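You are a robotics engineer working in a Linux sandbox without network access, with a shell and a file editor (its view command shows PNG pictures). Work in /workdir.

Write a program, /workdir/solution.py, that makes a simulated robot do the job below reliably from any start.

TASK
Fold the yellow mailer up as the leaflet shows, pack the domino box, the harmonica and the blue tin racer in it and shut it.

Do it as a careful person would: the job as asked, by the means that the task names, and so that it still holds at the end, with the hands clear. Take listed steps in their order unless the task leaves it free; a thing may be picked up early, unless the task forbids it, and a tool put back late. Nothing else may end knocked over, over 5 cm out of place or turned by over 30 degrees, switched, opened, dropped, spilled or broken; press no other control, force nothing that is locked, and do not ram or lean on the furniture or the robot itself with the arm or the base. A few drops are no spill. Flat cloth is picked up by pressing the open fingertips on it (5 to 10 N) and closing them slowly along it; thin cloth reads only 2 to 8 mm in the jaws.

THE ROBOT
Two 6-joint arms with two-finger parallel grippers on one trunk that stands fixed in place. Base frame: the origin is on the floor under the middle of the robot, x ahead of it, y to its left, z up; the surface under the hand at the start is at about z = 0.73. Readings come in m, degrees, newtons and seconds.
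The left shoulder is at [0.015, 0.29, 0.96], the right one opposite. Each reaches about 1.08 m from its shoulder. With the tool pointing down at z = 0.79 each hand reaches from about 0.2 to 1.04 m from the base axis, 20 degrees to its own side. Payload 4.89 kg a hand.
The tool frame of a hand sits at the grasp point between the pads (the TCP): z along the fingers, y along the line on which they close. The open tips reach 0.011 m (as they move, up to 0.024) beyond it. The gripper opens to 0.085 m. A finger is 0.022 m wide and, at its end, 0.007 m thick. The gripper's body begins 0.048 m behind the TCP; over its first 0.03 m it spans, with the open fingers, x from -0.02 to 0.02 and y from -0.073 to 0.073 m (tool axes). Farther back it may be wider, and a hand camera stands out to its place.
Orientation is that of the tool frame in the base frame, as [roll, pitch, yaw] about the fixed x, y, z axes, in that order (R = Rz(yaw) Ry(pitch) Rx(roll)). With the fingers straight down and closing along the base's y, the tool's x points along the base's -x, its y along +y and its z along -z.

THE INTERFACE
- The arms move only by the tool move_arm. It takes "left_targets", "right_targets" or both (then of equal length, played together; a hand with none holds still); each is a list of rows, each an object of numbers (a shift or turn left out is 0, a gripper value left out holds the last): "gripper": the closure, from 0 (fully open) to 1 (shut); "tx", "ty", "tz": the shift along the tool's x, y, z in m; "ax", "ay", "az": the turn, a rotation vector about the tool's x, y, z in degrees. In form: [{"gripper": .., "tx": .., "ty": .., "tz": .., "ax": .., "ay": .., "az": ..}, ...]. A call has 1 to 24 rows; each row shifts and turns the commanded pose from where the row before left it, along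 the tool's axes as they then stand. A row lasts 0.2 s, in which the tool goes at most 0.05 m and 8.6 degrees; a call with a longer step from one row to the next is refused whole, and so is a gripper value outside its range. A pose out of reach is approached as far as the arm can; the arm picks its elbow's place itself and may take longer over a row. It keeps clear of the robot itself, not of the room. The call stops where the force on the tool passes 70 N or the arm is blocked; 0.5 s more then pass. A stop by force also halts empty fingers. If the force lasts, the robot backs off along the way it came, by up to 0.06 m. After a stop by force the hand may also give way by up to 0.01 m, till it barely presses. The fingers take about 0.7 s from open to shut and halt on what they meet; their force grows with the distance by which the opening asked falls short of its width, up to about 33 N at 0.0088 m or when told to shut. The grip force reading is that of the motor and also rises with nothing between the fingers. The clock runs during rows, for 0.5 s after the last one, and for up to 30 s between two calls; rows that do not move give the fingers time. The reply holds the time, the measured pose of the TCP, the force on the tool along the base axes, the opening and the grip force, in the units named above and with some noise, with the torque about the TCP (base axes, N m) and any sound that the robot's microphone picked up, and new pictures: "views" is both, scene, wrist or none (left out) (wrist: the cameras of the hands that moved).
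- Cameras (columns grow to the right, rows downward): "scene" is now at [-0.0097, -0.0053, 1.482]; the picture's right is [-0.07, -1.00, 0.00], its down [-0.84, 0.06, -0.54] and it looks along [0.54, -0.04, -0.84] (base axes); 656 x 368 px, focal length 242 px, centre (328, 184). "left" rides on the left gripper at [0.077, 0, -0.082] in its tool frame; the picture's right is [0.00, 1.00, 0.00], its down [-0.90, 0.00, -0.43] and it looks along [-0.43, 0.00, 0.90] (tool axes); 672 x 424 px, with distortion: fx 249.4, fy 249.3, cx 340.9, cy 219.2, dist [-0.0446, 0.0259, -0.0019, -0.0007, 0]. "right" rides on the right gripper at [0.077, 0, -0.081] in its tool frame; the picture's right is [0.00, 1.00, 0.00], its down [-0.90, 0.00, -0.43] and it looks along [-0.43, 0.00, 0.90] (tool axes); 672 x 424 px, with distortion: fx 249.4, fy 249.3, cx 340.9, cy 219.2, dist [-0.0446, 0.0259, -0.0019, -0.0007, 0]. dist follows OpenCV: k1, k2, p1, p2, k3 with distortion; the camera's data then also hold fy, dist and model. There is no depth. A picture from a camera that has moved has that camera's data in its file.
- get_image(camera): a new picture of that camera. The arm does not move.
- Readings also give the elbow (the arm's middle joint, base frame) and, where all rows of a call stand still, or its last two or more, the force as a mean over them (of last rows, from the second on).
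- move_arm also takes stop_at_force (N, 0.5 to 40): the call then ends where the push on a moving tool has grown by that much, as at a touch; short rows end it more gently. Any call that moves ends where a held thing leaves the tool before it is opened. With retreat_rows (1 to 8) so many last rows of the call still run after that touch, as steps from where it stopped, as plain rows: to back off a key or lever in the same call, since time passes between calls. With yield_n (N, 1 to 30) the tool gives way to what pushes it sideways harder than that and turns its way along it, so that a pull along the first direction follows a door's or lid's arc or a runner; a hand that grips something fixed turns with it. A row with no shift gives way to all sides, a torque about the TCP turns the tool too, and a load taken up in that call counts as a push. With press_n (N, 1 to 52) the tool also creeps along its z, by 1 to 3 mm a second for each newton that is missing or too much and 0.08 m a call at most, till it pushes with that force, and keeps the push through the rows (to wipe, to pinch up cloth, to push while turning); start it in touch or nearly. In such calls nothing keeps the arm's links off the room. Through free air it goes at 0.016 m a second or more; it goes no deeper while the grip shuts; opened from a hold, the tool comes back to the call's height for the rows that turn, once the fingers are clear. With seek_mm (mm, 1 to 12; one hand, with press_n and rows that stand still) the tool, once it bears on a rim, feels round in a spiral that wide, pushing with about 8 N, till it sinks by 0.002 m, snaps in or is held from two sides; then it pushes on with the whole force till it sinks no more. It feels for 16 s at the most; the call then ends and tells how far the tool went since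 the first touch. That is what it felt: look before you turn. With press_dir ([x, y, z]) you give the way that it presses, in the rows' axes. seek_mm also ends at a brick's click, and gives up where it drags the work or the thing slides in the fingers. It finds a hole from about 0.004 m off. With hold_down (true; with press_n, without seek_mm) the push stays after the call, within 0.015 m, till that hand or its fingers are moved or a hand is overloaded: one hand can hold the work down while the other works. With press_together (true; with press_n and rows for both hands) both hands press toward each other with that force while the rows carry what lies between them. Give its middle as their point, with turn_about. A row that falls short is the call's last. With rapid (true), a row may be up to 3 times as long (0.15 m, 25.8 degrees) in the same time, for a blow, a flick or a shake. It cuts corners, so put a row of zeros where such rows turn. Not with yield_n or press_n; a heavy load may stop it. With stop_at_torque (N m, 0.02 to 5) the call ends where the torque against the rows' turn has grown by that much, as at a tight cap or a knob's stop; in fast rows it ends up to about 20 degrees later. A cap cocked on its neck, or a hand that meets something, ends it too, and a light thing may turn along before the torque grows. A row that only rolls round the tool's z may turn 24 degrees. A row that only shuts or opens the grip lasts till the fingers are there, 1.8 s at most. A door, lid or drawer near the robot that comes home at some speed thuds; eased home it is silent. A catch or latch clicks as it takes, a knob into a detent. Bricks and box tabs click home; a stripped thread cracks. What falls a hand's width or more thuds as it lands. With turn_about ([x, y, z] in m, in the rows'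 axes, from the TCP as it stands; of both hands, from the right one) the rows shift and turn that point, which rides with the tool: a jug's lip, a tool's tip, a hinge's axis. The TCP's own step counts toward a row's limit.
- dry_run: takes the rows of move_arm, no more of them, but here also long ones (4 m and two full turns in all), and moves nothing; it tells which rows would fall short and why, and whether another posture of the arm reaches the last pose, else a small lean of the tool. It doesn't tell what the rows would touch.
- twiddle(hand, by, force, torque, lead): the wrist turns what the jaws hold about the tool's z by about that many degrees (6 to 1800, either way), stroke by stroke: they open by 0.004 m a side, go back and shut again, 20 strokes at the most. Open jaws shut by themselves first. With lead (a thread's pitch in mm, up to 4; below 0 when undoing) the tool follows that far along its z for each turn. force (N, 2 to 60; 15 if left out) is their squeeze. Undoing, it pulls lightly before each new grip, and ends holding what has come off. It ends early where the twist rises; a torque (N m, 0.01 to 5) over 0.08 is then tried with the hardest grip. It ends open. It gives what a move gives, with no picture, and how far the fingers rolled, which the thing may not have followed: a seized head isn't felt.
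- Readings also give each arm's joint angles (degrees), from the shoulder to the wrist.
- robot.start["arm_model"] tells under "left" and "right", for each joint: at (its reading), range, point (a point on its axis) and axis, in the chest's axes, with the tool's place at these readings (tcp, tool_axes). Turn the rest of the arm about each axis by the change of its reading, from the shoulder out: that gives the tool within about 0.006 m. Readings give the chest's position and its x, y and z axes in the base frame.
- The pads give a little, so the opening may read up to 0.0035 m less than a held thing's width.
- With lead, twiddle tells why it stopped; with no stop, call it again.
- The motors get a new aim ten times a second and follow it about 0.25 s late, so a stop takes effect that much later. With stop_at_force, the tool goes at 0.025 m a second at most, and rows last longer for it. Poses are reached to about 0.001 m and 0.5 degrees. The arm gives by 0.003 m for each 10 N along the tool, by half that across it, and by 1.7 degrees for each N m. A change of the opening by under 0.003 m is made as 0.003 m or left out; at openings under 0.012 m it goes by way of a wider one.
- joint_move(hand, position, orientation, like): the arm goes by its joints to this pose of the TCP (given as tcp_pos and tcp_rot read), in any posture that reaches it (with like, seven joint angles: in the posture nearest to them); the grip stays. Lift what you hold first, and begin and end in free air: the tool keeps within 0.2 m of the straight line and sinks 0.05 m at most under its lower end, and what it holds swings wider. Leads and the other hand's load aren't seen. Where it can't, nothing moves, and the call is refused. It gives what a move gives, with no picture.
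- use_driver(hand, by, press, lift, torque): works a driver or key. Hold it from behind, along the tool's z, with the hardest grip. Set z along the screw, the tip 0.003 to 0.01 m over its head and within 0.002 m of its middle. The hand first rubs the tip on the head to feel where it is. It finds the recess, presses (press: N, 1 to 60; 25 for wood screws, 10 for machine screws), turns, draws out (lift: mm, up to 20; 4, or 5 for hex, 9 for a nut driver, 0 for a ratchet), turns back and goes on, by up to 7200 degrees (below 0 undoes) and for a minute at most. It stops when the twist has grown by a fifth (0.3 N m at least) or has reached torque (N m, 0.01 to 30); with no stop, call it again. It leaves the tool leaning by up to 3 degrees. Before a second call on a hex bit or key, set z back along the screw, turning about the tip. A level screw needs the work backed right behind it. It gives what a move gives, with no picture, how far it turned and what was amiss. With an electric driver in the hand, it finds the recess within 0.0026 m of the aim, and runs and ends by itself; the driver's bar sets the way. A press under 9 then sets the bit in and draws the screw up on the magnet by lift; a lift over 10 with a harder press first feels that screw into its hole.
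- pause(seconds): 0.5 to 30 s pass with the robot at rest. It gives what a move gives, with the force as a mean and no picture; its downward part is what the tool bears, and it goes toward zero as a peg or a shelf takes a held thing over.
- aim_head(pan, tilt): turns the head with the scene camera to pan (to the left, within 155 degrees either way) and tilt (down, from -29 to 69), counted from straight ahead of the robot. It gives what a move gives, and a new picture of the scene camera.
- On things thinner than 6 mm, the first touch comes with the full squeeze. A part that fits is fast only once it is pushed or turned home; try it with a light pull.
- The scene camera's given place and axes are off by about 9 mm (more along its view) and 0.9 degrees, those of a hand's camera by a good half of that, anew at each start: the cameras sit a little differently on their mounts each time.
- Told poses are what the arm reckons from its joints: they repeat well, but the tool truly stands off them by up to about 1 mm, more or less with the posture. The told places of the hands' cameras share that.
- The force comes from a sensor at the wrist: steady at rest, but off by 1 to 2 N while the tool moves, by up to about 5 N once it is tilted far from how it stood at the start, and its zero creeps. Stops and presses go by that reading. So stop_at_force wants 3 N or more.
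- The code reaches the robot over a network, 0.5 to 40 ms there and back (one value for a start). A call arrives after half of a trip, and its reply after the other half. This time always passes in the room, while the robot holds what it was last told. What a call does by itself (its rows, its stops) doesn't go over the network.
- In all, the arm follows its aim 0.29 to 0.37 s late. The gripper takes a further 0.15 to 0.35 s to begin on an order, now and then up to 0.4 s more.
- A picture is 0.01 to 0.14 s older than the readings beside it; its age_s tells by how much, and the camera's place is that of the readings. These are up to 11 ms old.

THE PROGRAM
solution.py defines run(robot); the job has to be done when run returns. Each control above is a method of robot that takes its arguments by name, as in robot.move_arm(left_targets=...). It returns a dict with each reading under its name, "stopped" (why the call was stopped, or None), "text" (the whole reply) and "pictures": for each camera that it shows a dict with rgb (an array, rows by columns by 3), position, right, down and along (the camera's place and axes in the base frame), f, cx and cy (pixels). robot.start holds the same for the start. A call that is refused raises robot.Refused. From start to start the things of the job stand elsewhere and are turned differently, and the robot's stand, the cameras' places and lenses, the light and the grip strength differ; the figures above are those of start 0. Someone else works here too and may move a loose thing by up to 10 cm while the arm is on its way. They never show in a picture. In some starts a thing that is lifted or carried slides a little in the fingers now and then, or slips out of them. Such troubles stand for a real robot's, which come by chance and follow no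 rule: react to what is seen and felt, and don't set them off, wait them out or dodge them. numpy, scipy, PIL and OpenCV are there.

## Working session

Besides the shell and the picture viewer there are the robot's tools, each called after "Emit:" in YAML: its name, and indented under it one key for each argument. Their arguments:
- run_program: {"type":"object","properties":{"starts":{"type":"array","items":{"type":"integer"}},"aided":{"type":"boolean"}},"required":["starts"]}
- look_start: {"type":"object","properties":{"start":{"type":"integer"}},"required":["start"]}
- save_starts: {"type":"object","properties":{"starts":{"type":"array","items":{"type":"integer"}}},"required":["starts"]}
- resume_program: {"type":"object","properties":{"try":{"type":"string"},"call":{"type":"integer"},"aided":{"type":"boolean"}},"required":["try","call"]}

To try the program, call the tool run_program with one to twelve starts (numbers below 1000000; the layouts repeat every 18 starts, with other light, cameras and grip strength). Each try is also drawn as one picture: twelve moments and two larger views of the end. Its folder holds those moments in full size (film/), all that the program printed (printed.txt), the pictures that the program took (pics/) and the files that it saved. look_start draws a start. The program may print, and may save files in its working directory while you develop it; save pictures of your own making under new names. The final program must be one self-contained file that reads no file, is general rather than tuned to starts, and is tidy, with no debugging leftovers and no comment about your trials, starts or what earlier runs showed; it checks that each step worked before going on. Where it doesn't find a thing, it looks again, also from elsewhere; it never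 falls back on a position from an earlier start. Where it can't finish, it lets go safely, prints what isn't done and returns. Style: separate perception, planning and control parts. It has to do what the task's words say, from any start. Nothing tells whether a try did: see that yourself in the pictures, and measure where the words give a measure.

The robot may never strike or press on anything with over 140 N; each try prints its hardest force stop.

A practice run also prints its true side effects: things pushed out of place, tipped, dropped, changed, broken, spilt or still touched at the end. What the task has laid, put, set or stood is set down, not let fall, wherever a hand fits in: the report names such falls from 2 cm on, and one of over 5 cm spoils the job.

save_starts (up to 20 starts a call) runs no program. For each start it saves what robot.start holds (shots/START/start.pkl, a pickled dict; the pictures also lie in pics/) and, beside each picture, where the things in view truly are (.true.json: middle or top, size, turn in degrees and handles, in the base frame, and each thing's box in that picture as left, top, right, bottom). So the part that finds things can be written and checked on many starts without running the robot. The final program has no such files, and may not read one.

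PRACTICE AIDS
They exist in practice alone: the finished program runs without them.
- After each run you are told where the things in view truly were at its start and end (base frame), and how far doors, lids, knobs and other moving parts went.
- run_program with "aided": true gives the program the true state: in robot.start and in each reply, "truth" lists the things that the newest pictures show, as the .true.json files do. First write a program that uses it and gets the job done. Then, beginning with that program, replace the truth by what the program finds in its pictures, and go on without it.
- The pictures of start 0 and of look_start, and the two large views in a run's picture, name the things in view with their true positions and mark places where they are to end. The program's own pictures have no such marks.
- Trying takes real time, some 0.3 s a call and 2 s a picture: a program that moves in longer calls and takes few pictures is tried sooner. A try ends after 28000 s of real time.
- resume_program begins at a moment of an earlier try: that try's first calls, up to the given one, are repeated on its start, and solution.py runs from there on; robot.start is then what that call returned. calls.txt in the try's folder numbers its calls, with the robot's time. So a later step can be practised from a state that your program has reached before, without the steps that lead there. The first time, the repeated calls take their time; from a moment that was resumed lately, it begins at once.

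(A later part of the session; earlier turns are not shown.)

```bash
cd /workdir; sed -n '/^== step 6/,$p' runs/043_start6/log.txt | head -40 | cut -c1-165; echo; sed -n '/^== step 6/,$p' runs/043_start17/log.txt | head -26 | cut -c1-165
```

```text
== step 6 the left side wall #137
#138 hold       312 r [-66.6  -8.  108.6] e [-0.4 -0.   0.3] 0.3 F [-0.  1. -1.] w0  
#139 feel       317 r [-24.8  -7.9  12.1] e [ 0.2  0.1 -0.2] 0.2 F [-1.  1.  2.] w0  
#140 hold       319 r [-24.4  -7.7   6.1] e [-1.8  0.3 13.6] 0.3 F [-10.  -7.  33.] w0  
#141 hold       320 r [-24.4  -7.7   6.1] e [-1.   2.3 15.6] 0.7 F [-10.  -2.  37.] w0  
#142 hold       320 r [-24.4  -7.6   6.2] e [-0.1  3.1 16.5] 0.8 F [-7. -2. 40.] w0  
=- #144 hold_down at 453,102,-92 moved 0.7 err [0.2 0.1] 0.3 bare 18 cpu 0.1 
#145 pry        324 l [256.4  -0.7   3.9] e [ 0.1 -0.7  0.9] 0.2 F [-1. -0.  1.] w0  
#146 pry        326 l [249.1   0.4  -0.1] e [2.2 0.4 0.9] 0.5 F [ 7. -0.  2.] w0  
#147 pry        327 l [249.    0.4   0. ] e [4.6 0.4 1. ] 0.9 F [14. -0.  2.] w0  
#148 pry        329 l [244.    0.4  25.8] e [5.2 0.4 1. ] 1.0 F [16. -1.  4.] w0  inn-=12 top-=11
#149 pry        332 l [186.4  -0.4  59.8] e [ 0.8 -0.4 -0.1] 0.3 F [ 2. -0.  1.] w0  inn-=78 out-=3
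#150 pry        333 l [189.5  -0.   71.3] e [ 1.1  0.4 -0.5] 0.2 F [ 1. -1. -1.] w0  inn-=68 top-=8 out-=10
#151 scoop      337 l [215.7   0.6   9.6] e [ 0.4  0.6 -0.4] 0.2 F [0. 0. 0.] w60  inn-=38 top-=-1 out-=0
#152 scoop      339 l [163.1   0.3  30.6] e [ 0.   0.3 -0. ] 0.2 F [ 1. -0. -0.] w61  inn-=67 top-=7
#153 scoop      340 l [175.3   0.7  39.6] e [0.  0.7 0.6] 0.3 F [ 0.  1. -0.] w3  inn-=77 top-=10 out-=3
#154 pinch      342 l [175.3   0.7  39.5] e [0.  0.7 0.5] 0.2 F [ 0.  1. -0.] w3  
#155 raise_side 344 l [106.5   0.8 106.3] e [0.8 0.8 2.3] 0.4 F [2. 4. 4.] w3  inn-=7 top-=-4 out-=88
#156 raise_side 345 l [156.2   0.1 154.3] e [0.4 0.1 0.3] 0.3 F [-0. -0. -1.] w62  inn-=30 top-=1
#157 roll_side  348 l [243.    0.4  74.8] e [-0.   0.4  0.5] 0.2 F [ 0. -0. -0.] w62  out-=40
#158 roll_side  350 l [152.3  -0.1 112.3] e [ 0.4 -0.1 -1. ] 0.2 F [ 0. -1. -0.] w62  inn-=41 top-=3 out-=68
#159 roll_side  352 l [95.6 -0.5 68.7] e [ 0.6 -0.5 -0.6] 0.2 F [1. 0. 1.] w58  inn-=87 top-=11 out-=83
   >> move_arm stopped in row 12 (left hand): the held thing left the tool; the commanded pose is now the measured one
   >> move_arm stopped in row 1 (left hand): the held thing left the tool; the commanded pose is now the measured one
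#164 roll_side  361 l [95.5 -0.1 33.3] e [-0.5 -0.1  1.3] 0.3 F [-3.  0.  3.] w23  inn-=133 top-=23 out-=90 back=84
   >> move_arm stopped in row 6 (left hand): the held thing left the tool; the commanded pose is now the measured one
#167 roll_side  365 l [ 97.6 -24.   17.7] e [-0.4  1.   0.7] 0.2 F [-2.  1.  1.] w18  inn-=125 top-=45
#168 roll_side  367 l [100.2 -24.3  17.3] e [0.2 0.7 0.3] 0.4 F [2. 1. 0.] w12  inn-=122 top-=54
#169 bear       370 l [100.7 -23.4   9.3] e [ 0.7  5.1 12.3] 1.9 F [ 6. -0. 36.] w11  inn-=109 top-=70
#170 bear       371 l [100.7 -22.4   8.5] e [ 0.7  6.1 17.1] 2.8 F [ 3. -3. 51.] w11  
   >> move_arm stopped in row 6 (left hand): the held thing left the tool; the commanded pose is now the measured one
#174 roll_side  378 l [101.3 -23.   12.3] e [ 0.6 -1.1  0.1] 0.2 F [ 3. -5. -1.] w10  inn-=116 top-=63
#175 roll_side  381 l [101.2 -23.4  12.6] e [ 0.4 -1.5  0.4] 0.5 F [-1. -3.  2.] w50  inn-=105 top-=55
#176 roll_side  382 l [100.7 -21.9 112.3] e [0.  0.  0.1] 0.2 F [-1. -1. -1.] w50  inn-=78 top-=37 out-=52 ear-+=87
#177 unhold     384 r [-64.5  -7.6 112.9] e [-0.2  0.1 -1.5] 0.2 F [-0.  0.  0.] w0  
#178 park       386 l [185.4  40.9 184.3] e [ 0.4  0.9 -0.7] 0.2 F [-0. -0. -1.] w0  
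#179 park       390 r [184.6  40.7 184.2] e [-0.4  0.7 -0.8] 0.3 F [-0. -0.  1.] w0  
== #182 wall_is_locked at 449,102,-91 moved 6.6 err [-1.9  4.3] -1.0 bare 30 cpu 1.9 out-=48/52 top-=35/37 inn-=70/78
#183 hold       395 r [-66.   -7.4 108. ] e [ 0.2  0.6 -0.3] 0.3 F [-1.  1. -0.] w0  
#184 feel       400 r [-24.7  -7.6  11.7] e [ 0.3  0.4 -0.6] 0.3 F [0. 1. 1.] w0  

== step 6 the left side wall #161
#162 hold       355 r [-65.5  -8.2 109.4] e [ 0.7 -0.2  1.1] 0.3 F [ 1. -0.  0.] w0  
#163 feel       360 r [-25.5  -8.2  10.9] e [-0.5 -0.2 -1.5] 0.3 F [-1.  0.  0.] w0  
#164 hold       362 r [-25.4  -8.    7. ] e [-2.8 -0.  14.5] 0.5 F [-13.  -6.  37.] w0  
#165 hold       363 r [-25.4  -8.1   7.1] e [-0.9  1.6 15.5] 0.6 F [-7. -4. 38.] w0  
#166 hold       364 r [-25.3  -8.1   7.1] e [-0.7  2.7 16.1] 0.8 F [-7.  0. 39.] w0  
=- #168 hold_down at 414,140,-94 moved 0.4 err [-0.3 -0.7] 0.5 bare 24 cpu 0.1 
#169 pry        368 l [256.   -0.7   3.3] e [-0.3 -0.7  0.3] 0.1 F [-0. -0.  0.] w0  
#170 pry        369 l [249.6   0.7   0.2] e [2.8 0.7 1.2] 0.5 F [ 8. -1.  2.] w0  
#171 pry        370 l [249.6   0.7   0.3] e [4.8 0.7 1.3] 0.9 F [16. -3.  4.] w0  
#172 pry        372 l [244.7   0.8  26.9] e [5.7 0.8 2. ] 1.0 F [16.  1.  5.] w0  inn-=13 top-=11
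#173 pry        375 l [186.2  -0.   60.1] e [ 0.5 -0.  -0.1] 0.1 F [2. 1. 1.] w0  inn-=76 out-=5
#174 pry        376 l [187.7  -0.4  71.7] e [-0.4 -0.4 -0.4] 0.1 F [ 0. -1. -1.] w0  inn-=67 top-=9 out-=13
#175 scoop      380 l [215.1   0.7  10. ] e [-0.2  0.7  0. ] 0.0 F [-1. -0.  1.] w60  inn-=36 top-=-1 out-=0
#176 scoop      381 l [163.   -1.   30.4] e [-0.2 -1.  -0.2] 0.1 F [ 2.  0. -0.] w60  inn-=67 top-=8
#177 scoop      383 l [175.6   0.   39.4] e [0.3 0.  0.4] 0.2 F [ 2.  1. -1.] w3  inn-=77 top-=10 out-=3
#178 pinch      384 l [175.6  -0.1  39.5] e [ 0.3 -0.1  0.5] 0.3 F [ 2.  2. -1.] w3  
#179 raise_side 386 l [106.    0.  106.2] e [0.3 0.  2.2] 0.4 F [2. 1. 4.] w3  inn-=6 top-=-4 out-=88
#180 raise_side 388 l [155.3  -0.7 154.2] e [-0.4 -0.7  0.2] 0.2 F [-1.  1. -0.] w62  inn-=30 top-=1
#181 roll_side  390 l [242.9  -0.2  74.6] e [-0.1 -0.2  0.3] 0.2 F [1. 1. 1.] w62  out-=40
#182 roll_side  392 l [152.1  -0.7 113.2] e [ 0.2 -0.7 -0.1] 0.2 F [ 0.  0. -2.] w62  inn-=41 top-=3 out-=68
#183 roll_side  395 l [95.2  0.1 69.8] e [0.2 0.1 0.5] 0.1 F [-0.  1.  0.] w58  inn-=86 top-=11 out-=82
   >> move_arm stopped in row 12 (left hand): the held thing left the tool; the commanded pose is now the measured one
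#186 roll_side  401 l [95.2  0.  32.2] e [-0.8  0.   0.2] 0.1 F [-5. -1. -2.] w24  inn-=137 top-=18 out-=90 back=85
#187 roll_side  403 l [ 98.5 -23.2  19.5] e [0.5 1.8 2.5] 0.3 F [-2.  4.  2.] w18  inn-=127 top-=43
#188 roll_side  405 l [101.4 -23.7  18.5] e [1.4 1.3 1.5] 0.6 F [1. 3. 0.] w12  inn-=123 top-=53
```

```bash
cd /workdir; sed -n '/^== step 6/,/^== step 8/p' runs/043_start14/log.txt | grep -v 'pry\|scoop\|park\|pinch\|feel' | cut -c1-165; echo; sed -n '/^== step 6/,$p' runs/043_start17/log.txt | sed -n '27,36p' | cut -c1-165
```

```text
== step 6 the left side wall #139
#140 hold       307 r [-66.   -7.7 107.6] e [ 0.2  0.3 -0.7] 0.1 F [-0. -0.  1.] w0  
#142 hold       314 r [-24.9  -7.3   6.4] e [-2.3  0.7 13.9] 0.3 F [-10.  -6.  30.] w0  
#143 hold       315 r [-24.9  -7.3   6.4] e [-1.5  2.5 16.9] 0.7 F [-9. -3. 35.] w0  
#144 hold       315 r [-24.9  -7.3   6.4] e [-1.   3.3 18.3] 0.9 F [-8. -0. 37.] w0  
=- #146 hold_down at 442,215,-90 moved 1.3 err [-0.5  0.2] 0.1 bare 23 cpu 0.1 
#157 raise_side 337 l [105.5  -0.3 103.8] e [-0.2 -0.3 -0.2] 0.3 F [ 2.  4. -1.] w3  inn-=5 top-=-3 out-=89
#158 raise_side 339 l [155.5  -0.3 153.9] e [-0.3 -0.3 -0.1] 0.3 F [-0. -0. -0.] w63  inn-=30 top-=1
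#159 roll_side  341 l [242.8   0.1  74.1] e [-0.2  0.1 -0.2] 0.2 F [-0. -0.  0.] w63  out-=40
#160 roll_side  343 l [152.   -0.4 112.9] e [ 0.2 -0.4 -0.4] 0.1 F [ 0.  0. -1.] w63  inn-=41 out-=68
#161 roll_side  346 l [94.7 -0.6 69.2] e [-0.3 -0.6 -0.1] 0.2 F [-0.  0.  0.] w58  inn-=87 top-=11 out-=82
   >> move_arm stopped in row 12 (left hand): the held thing left the tool; the commanded pose is now the measured one
#164 roll_side  353 l [95.6 -0.7 32.5] e [-0.4 -0.7  0.5] 0.2 F [-2. -1. -1.] w21  inn-=131 top-=28 out-=90 back=84
   >> move_arm stopped in row 4 (left hand): the held thing left the tool; the commanded pose is now the measured one
   >> move_arm stopped in row 5 (left hand): the held thing left the tool; the commanded pose is now the measured one
#169 roll_side  360 l [ 97.7 -24.3  18.1] e [-0.3  0.7  1.1] 0.3 F [-0.  2.  1.] w16  inn-=124 top-=48
   >> move_arm stopped in row 3 (left hand): the held thing left the tool; the commanded pose is now the measured one
#172 roll_side  364 l [100.8 -25.3  16.6] e [ 0.8 -0.3 -0.4] 0.3 F [ 5. -1. -2.] w10  inn-=120 top-=58
   >> move_arm heard: click, click | stopped in row 9 (left hand): the held thing left the tool; the commanded pose is now the measured one
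   >> move_arm stopped in row 4 (left hand): the held thing left the tool; the commanded pose is now the measured one
#177 bear       373 l [101.1 -22.9   7.6] e [ 1.1  5.6 10.6] 1.5 F [ 5.  7. 33.] w10  inn-=92 top-=88 back=88 front=88
#178 bear       374 l [101.1 -22.9   7.2] e [ 1.1  5.6 16.2] 1.5 F [ 2.  3. 51.] w10  inn-=89 top-=91
#180 roll_side  379 l [101.1 -24.5  10. ] e [ 0.1 -1.4 -1.2] 0.3 F [ 2. -1. -5.] w10  
#181 roll_side  381 l [101.5 -24.1  10.7] e [ 0.4 -1.  -0.5] 0.3 F [ 1.  0. -2.] w50  
#182 roll_side  382 l [101.8 -23.5 110.6] e [ 0.7 -0.4 -0.6] 0.2 F [ 1. -0. -2.] w50  
#183 unhold     384 r [-64.6  -7.4 113.3] e [ 0.6 -0.1 -0.9] 0.3 F [ 0. -1. -1.] w0  
== #188 wall_is_locked at 444,217,-90 moved 2.9 err [0.3 0.1] -0.0 bare 0 cpu 0.1 out-=90/90 top-=90/90 inn-=90/90
== step 7 the right side wall #188
#189 hold       393 l [-66.6  -8.  108.7] e [-0.4 -0.   0.4] 0.1 F [1. 0. 0.] w0  
#191 hold       400 l [-24.3  -8.4   6.1] e [-1.7 -0.4 13.6] 0.4 F [-7. -9. 44.] w0  
#192 hold       400 l [-24.3  -8.3   6.1] e [-1.8  2.5 12.5] 0.9 F [-6. -0. 39.] w0  
=- #194 hold_down at 444,217,-90 moved 0.8 err [-0.4 -0.1] 0.0 bare 0 cpu 0.1 
#206 raise_side 424 r [106.5   0.2 102.7] e [ 0.8  0.2 -1.3] 0.4 F [  1.  -2. -14.] w3  inn+=6 top+=-3 out+=87
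   >> move_arm stops so far: 1, the hardest at 70 N | stopped in row 3 (left hand): the force on the tool passed its limit at 70 N (the readings are from after the s
#207 raise_side 425 r [118.8   1.9 100.5] e [0. 0. 0.] 0.0 F [0. 0. 0.] w56 stopped in row 3 (left hand): the force on the tool passed its limit a inn+=32 top+=2 out
FAILED #207 the right side wall the right hand was stopped: stopped in row 3 (left hand): the force on the tool passed its limit at 70 N (the readings are from after
   >> move_arm stops so far: 1, the hardest at 70 N
#208 withdraw   426 r [119.2   1.5  99.5] e [ 0.4 -0.4 -1. ] 0.1 F [0. 0. 1.] w62  out+=53
   >> move_arm stops so far: 1, the hardest at 70 N
#209 withdraw   428 r [119.3   1.4  99.5] e [ 0.5 -0.5 -1. ] 0.1 F [0. 0. 1.] w78  out+=50
   >> move_arm stops so far: 1, the hardest at 70 N
#210 withdraw   429 r [119.3   1.1 159.3] e [ 0.6 -0.7 -0.7] 0.1 F [ 0. -0.  0.] w78  inn+=30
   >> move_arm stops so far: 1, the hardest at 70 N
#211 withdraw   430 l [-24.8  -9.5   6.7] e [0. 0. 0.] 0.0 F [ 0. -0.  2.] w0  
   >> move_arm stops so far: 1, the hardest at 70 N
#212 withdraw   432 l [-42.4  -9.7 160. ] e [-0.9  0.3  0. ] 0.1 F [ 0. -0.  0.] w0  
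   >> move_arm stops so far: 1, the hardest at 70 N
   >> move_arm stops so far: 1, the hardest at 70 N
== #217 wall_is_locked at 443,217,-90 moved 0.9 err [ 1.  -0.4] 0.0 bare 0 cpu 0.1 out+=40/40 top+=1/1 inn+=30/30
   >> move_arm stops so far: 1, the hardest at 70 N
#218 hold       441 l [-66.4  -6.8 108.4] e [-0.2  1.2  0.1] 0.4 F [-0.  0.  1.] w0  
   >> move_arm stops so far: 1, the hardest at 70 N
   >> move_arm stops so far: 1, the hardest at 70 N
#220 hold       448 l [-25.   -9.3   6.1] e [-2.4 -1.3 13.6] 0.3 F [-4. -8. 44.] w0  
   >> move_arm stops so far: 1, the hardest at 70 N
#221 hold       449 l [-25.   -9.3   6.1] e [-3.3  1.3 12.5] 0.7 F [-6. -3. 39.] w0  
=- #223 hold_down at 444,217,-90 moved 0.6 err [ 0.6 -0.7] 0.1 bare 0 cpu 0.1 
   >> move_arm stops so far: 1, the hardest at 70 N
#224 roll_side  451 r [243.2  -0.3  74.9] e [ 0.2 -0.3  0.6] 0.1 F [ 1. -0. -0.] w62  
   >> move_arm stops so far: 1, the hardest at 70 N
#225 roll_side  453 r [151.3  -0.6 112.7] e [-0.5 -0.6 -0.6] 0.1 F [ 1. -0. -0.] w62  inn+=38 top+=3 out+=70
   >> move_arm stops so far: 1, the hardest at 70 N
#226 roll_side  456 r [94.7 -0.1 68.9] e [-0.3 -0.1 -0.4] 0.1 F [0. 1. 2.] w58  inn+=85 top+=12 out+=84
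   >> move_arm stops so far: 1, the hardest at 70 N
#227 roll_side  459 r [94.5 -0.2 32.3] e [-1.5 -0.2  0.3] 0.4 F [-5.  1.  4.] w22  inn+=137 top+=20 out+=90
   >> move_arm stops so far: 1, the hardest at 70 N | stopped in row 1 (right hand): the held thing left the tool; the commanded pose is now the measured one
   >> move_arm stops so far: 1, the hardest at 70 N
   >> move_arm stops so far: 1, the hardest at 70 N | stopped in row 6 (right hand): the held thing left the tool; the commanded pose is now the measured one
   >> move_arm stops so far: 1, the hardest at 70 N
   >> move_arm stops so far: 1, the hardest at 70 N
#232 roll_side  466 r [ 97.3 -23.1  21.7] e [-0.7  1.9  4.7] 0.6 F [-2.  5.  3.] w18  inn+=128 top+=42
   >> move_arm stops so far: 1, the hardest at 70 N
#233 roll_side  467 r [101.1 -24.   20.6] e [1.1 1.  3.6] 0.2 F [4. 2. 3.] w10  inn+=124 top+=55
   >> move_arm stops so far: 1, the hardest at 70 N
#234 bear       470 r [101.3 -24.8  11.6] e [ 1.3  3.7 14.6] 0.4 F [ 8.  3. 30.] w10  inn+=118 top+=62
   >> move_arm heard: click, click | stops so far: 1, the hardest at 70 N
#235 bear       471 r [101.5 -24.2   9.1] e [ 1.5  4.3 18.1] 0.9 F [10.  1. 39.] w10  inn+=98 top+=82
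   >> move_arm stops so far: 1, the hardest at 70 N
#236 bear       472 r [101.4 -23.9   8.2] e [ 1.4  4.6 21.5] 1.3 F [12. -2. 49.] w10  inn+=93 top+=88
   >> pause stops so far: 1, the hardest at 70 N
   >> move_arm stops so far: 1, the hardest at 70 N
#238 roll_side  476 r [101.6 -24.7   8.8] e [ 0.3 -0.9 -3.2] 1.0 F [-2.  3. -7.] w10  
   >> move_arm stops so far: 1, the hardest at 70 N
#239 roll_side  479 r [101.7 -24.7   9. ] e [ 0.4 -0.9 -3. ] 1.1 F [-0. -1.  2.] w50  
   >> move_arm stops so far: 1, the hardest at 70 N
#240 roll_side  480 r [101.7 -25.  114. ] e [ 0.4 -1.1  2. ] 0.5 F [-0.  1. -1.] w50  
   >> move_arm stops so far: 1, the hardest at 70 N
#241 unhold     482 l [-66.7 -10.1 112.4] e [-0.3 -1.3 -1.7] 0.3 F [ 1.  0. -0.] w0  
   >> move_arm stops so far: 1, the hardest at 70 N
   >> move_arm stops so far: 1, the hardest at 70 N
== #246 wall_is_locked at 444,216,-90 moved 1.6 err [-0.2  2.4] -0.3 bare 0 cpu 0.1 out+=90/90 top+=90/88 inn+=90/92
== step 8 packing the harmonica #246

#189 bear       408 l [101.7 -23.3   9.8] e [ 1.7  5.2 12.8] 1.8 F [ 5. -1. 35.] w12  inn-=108 top-=70
#190 bear       409 l [101.6 -22.2   8.7] e [ 1.6  6.3 17.4] 2.8 F [ 3. -3. 51.] w12  
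   >> move_arm stopped in row 6 (left hand): the held thing left the tool; the commanded pose is now the measured one
#194 roll_side  416 l [102.4 -21.9  13.3] e [ 0.8 -0.1  1. ] 0.5 F [ 3. -0. -0.] w10  inn-=117 top-=62
#195 roll_side  419 l [102.3 -21.6  13.8] e [0.7 0.1 1.5] 0.5 F [-2. -1. -2.] w50  inn-=107 top-=52
#196 roll_side  420 l [101.8 -22.1 112. ] e [ 0.2 -0.3 -0.3] 0.1 F [-0. -1. -2.] w50  inn-=78 top-=37 out-=52 ear-+=88
#197 unhold     422 r [-64.9  -8.3 113.8] e [ 0.1  0.1 -1.4] 0.1 F [ 1. -0. -1.] w0  
#198 park       424 l [184.8  40.8 184.6] e [-0.2  0.8 -0.4] 0.3 F [-1. -0. -2.] w0  
#199 park       428 r [185.   40.  184.4] e [-0.  -0.  -0.6] 0.2 F [ 1.  0. -0.] w0  
== #202 wall_is_locked at 413,141,-94 moved 2.1 err [-2.2 -0.2] 0.1 bare 8 cpu 0.1 out-=48/52 top-=35/37 inn-=70/78
```

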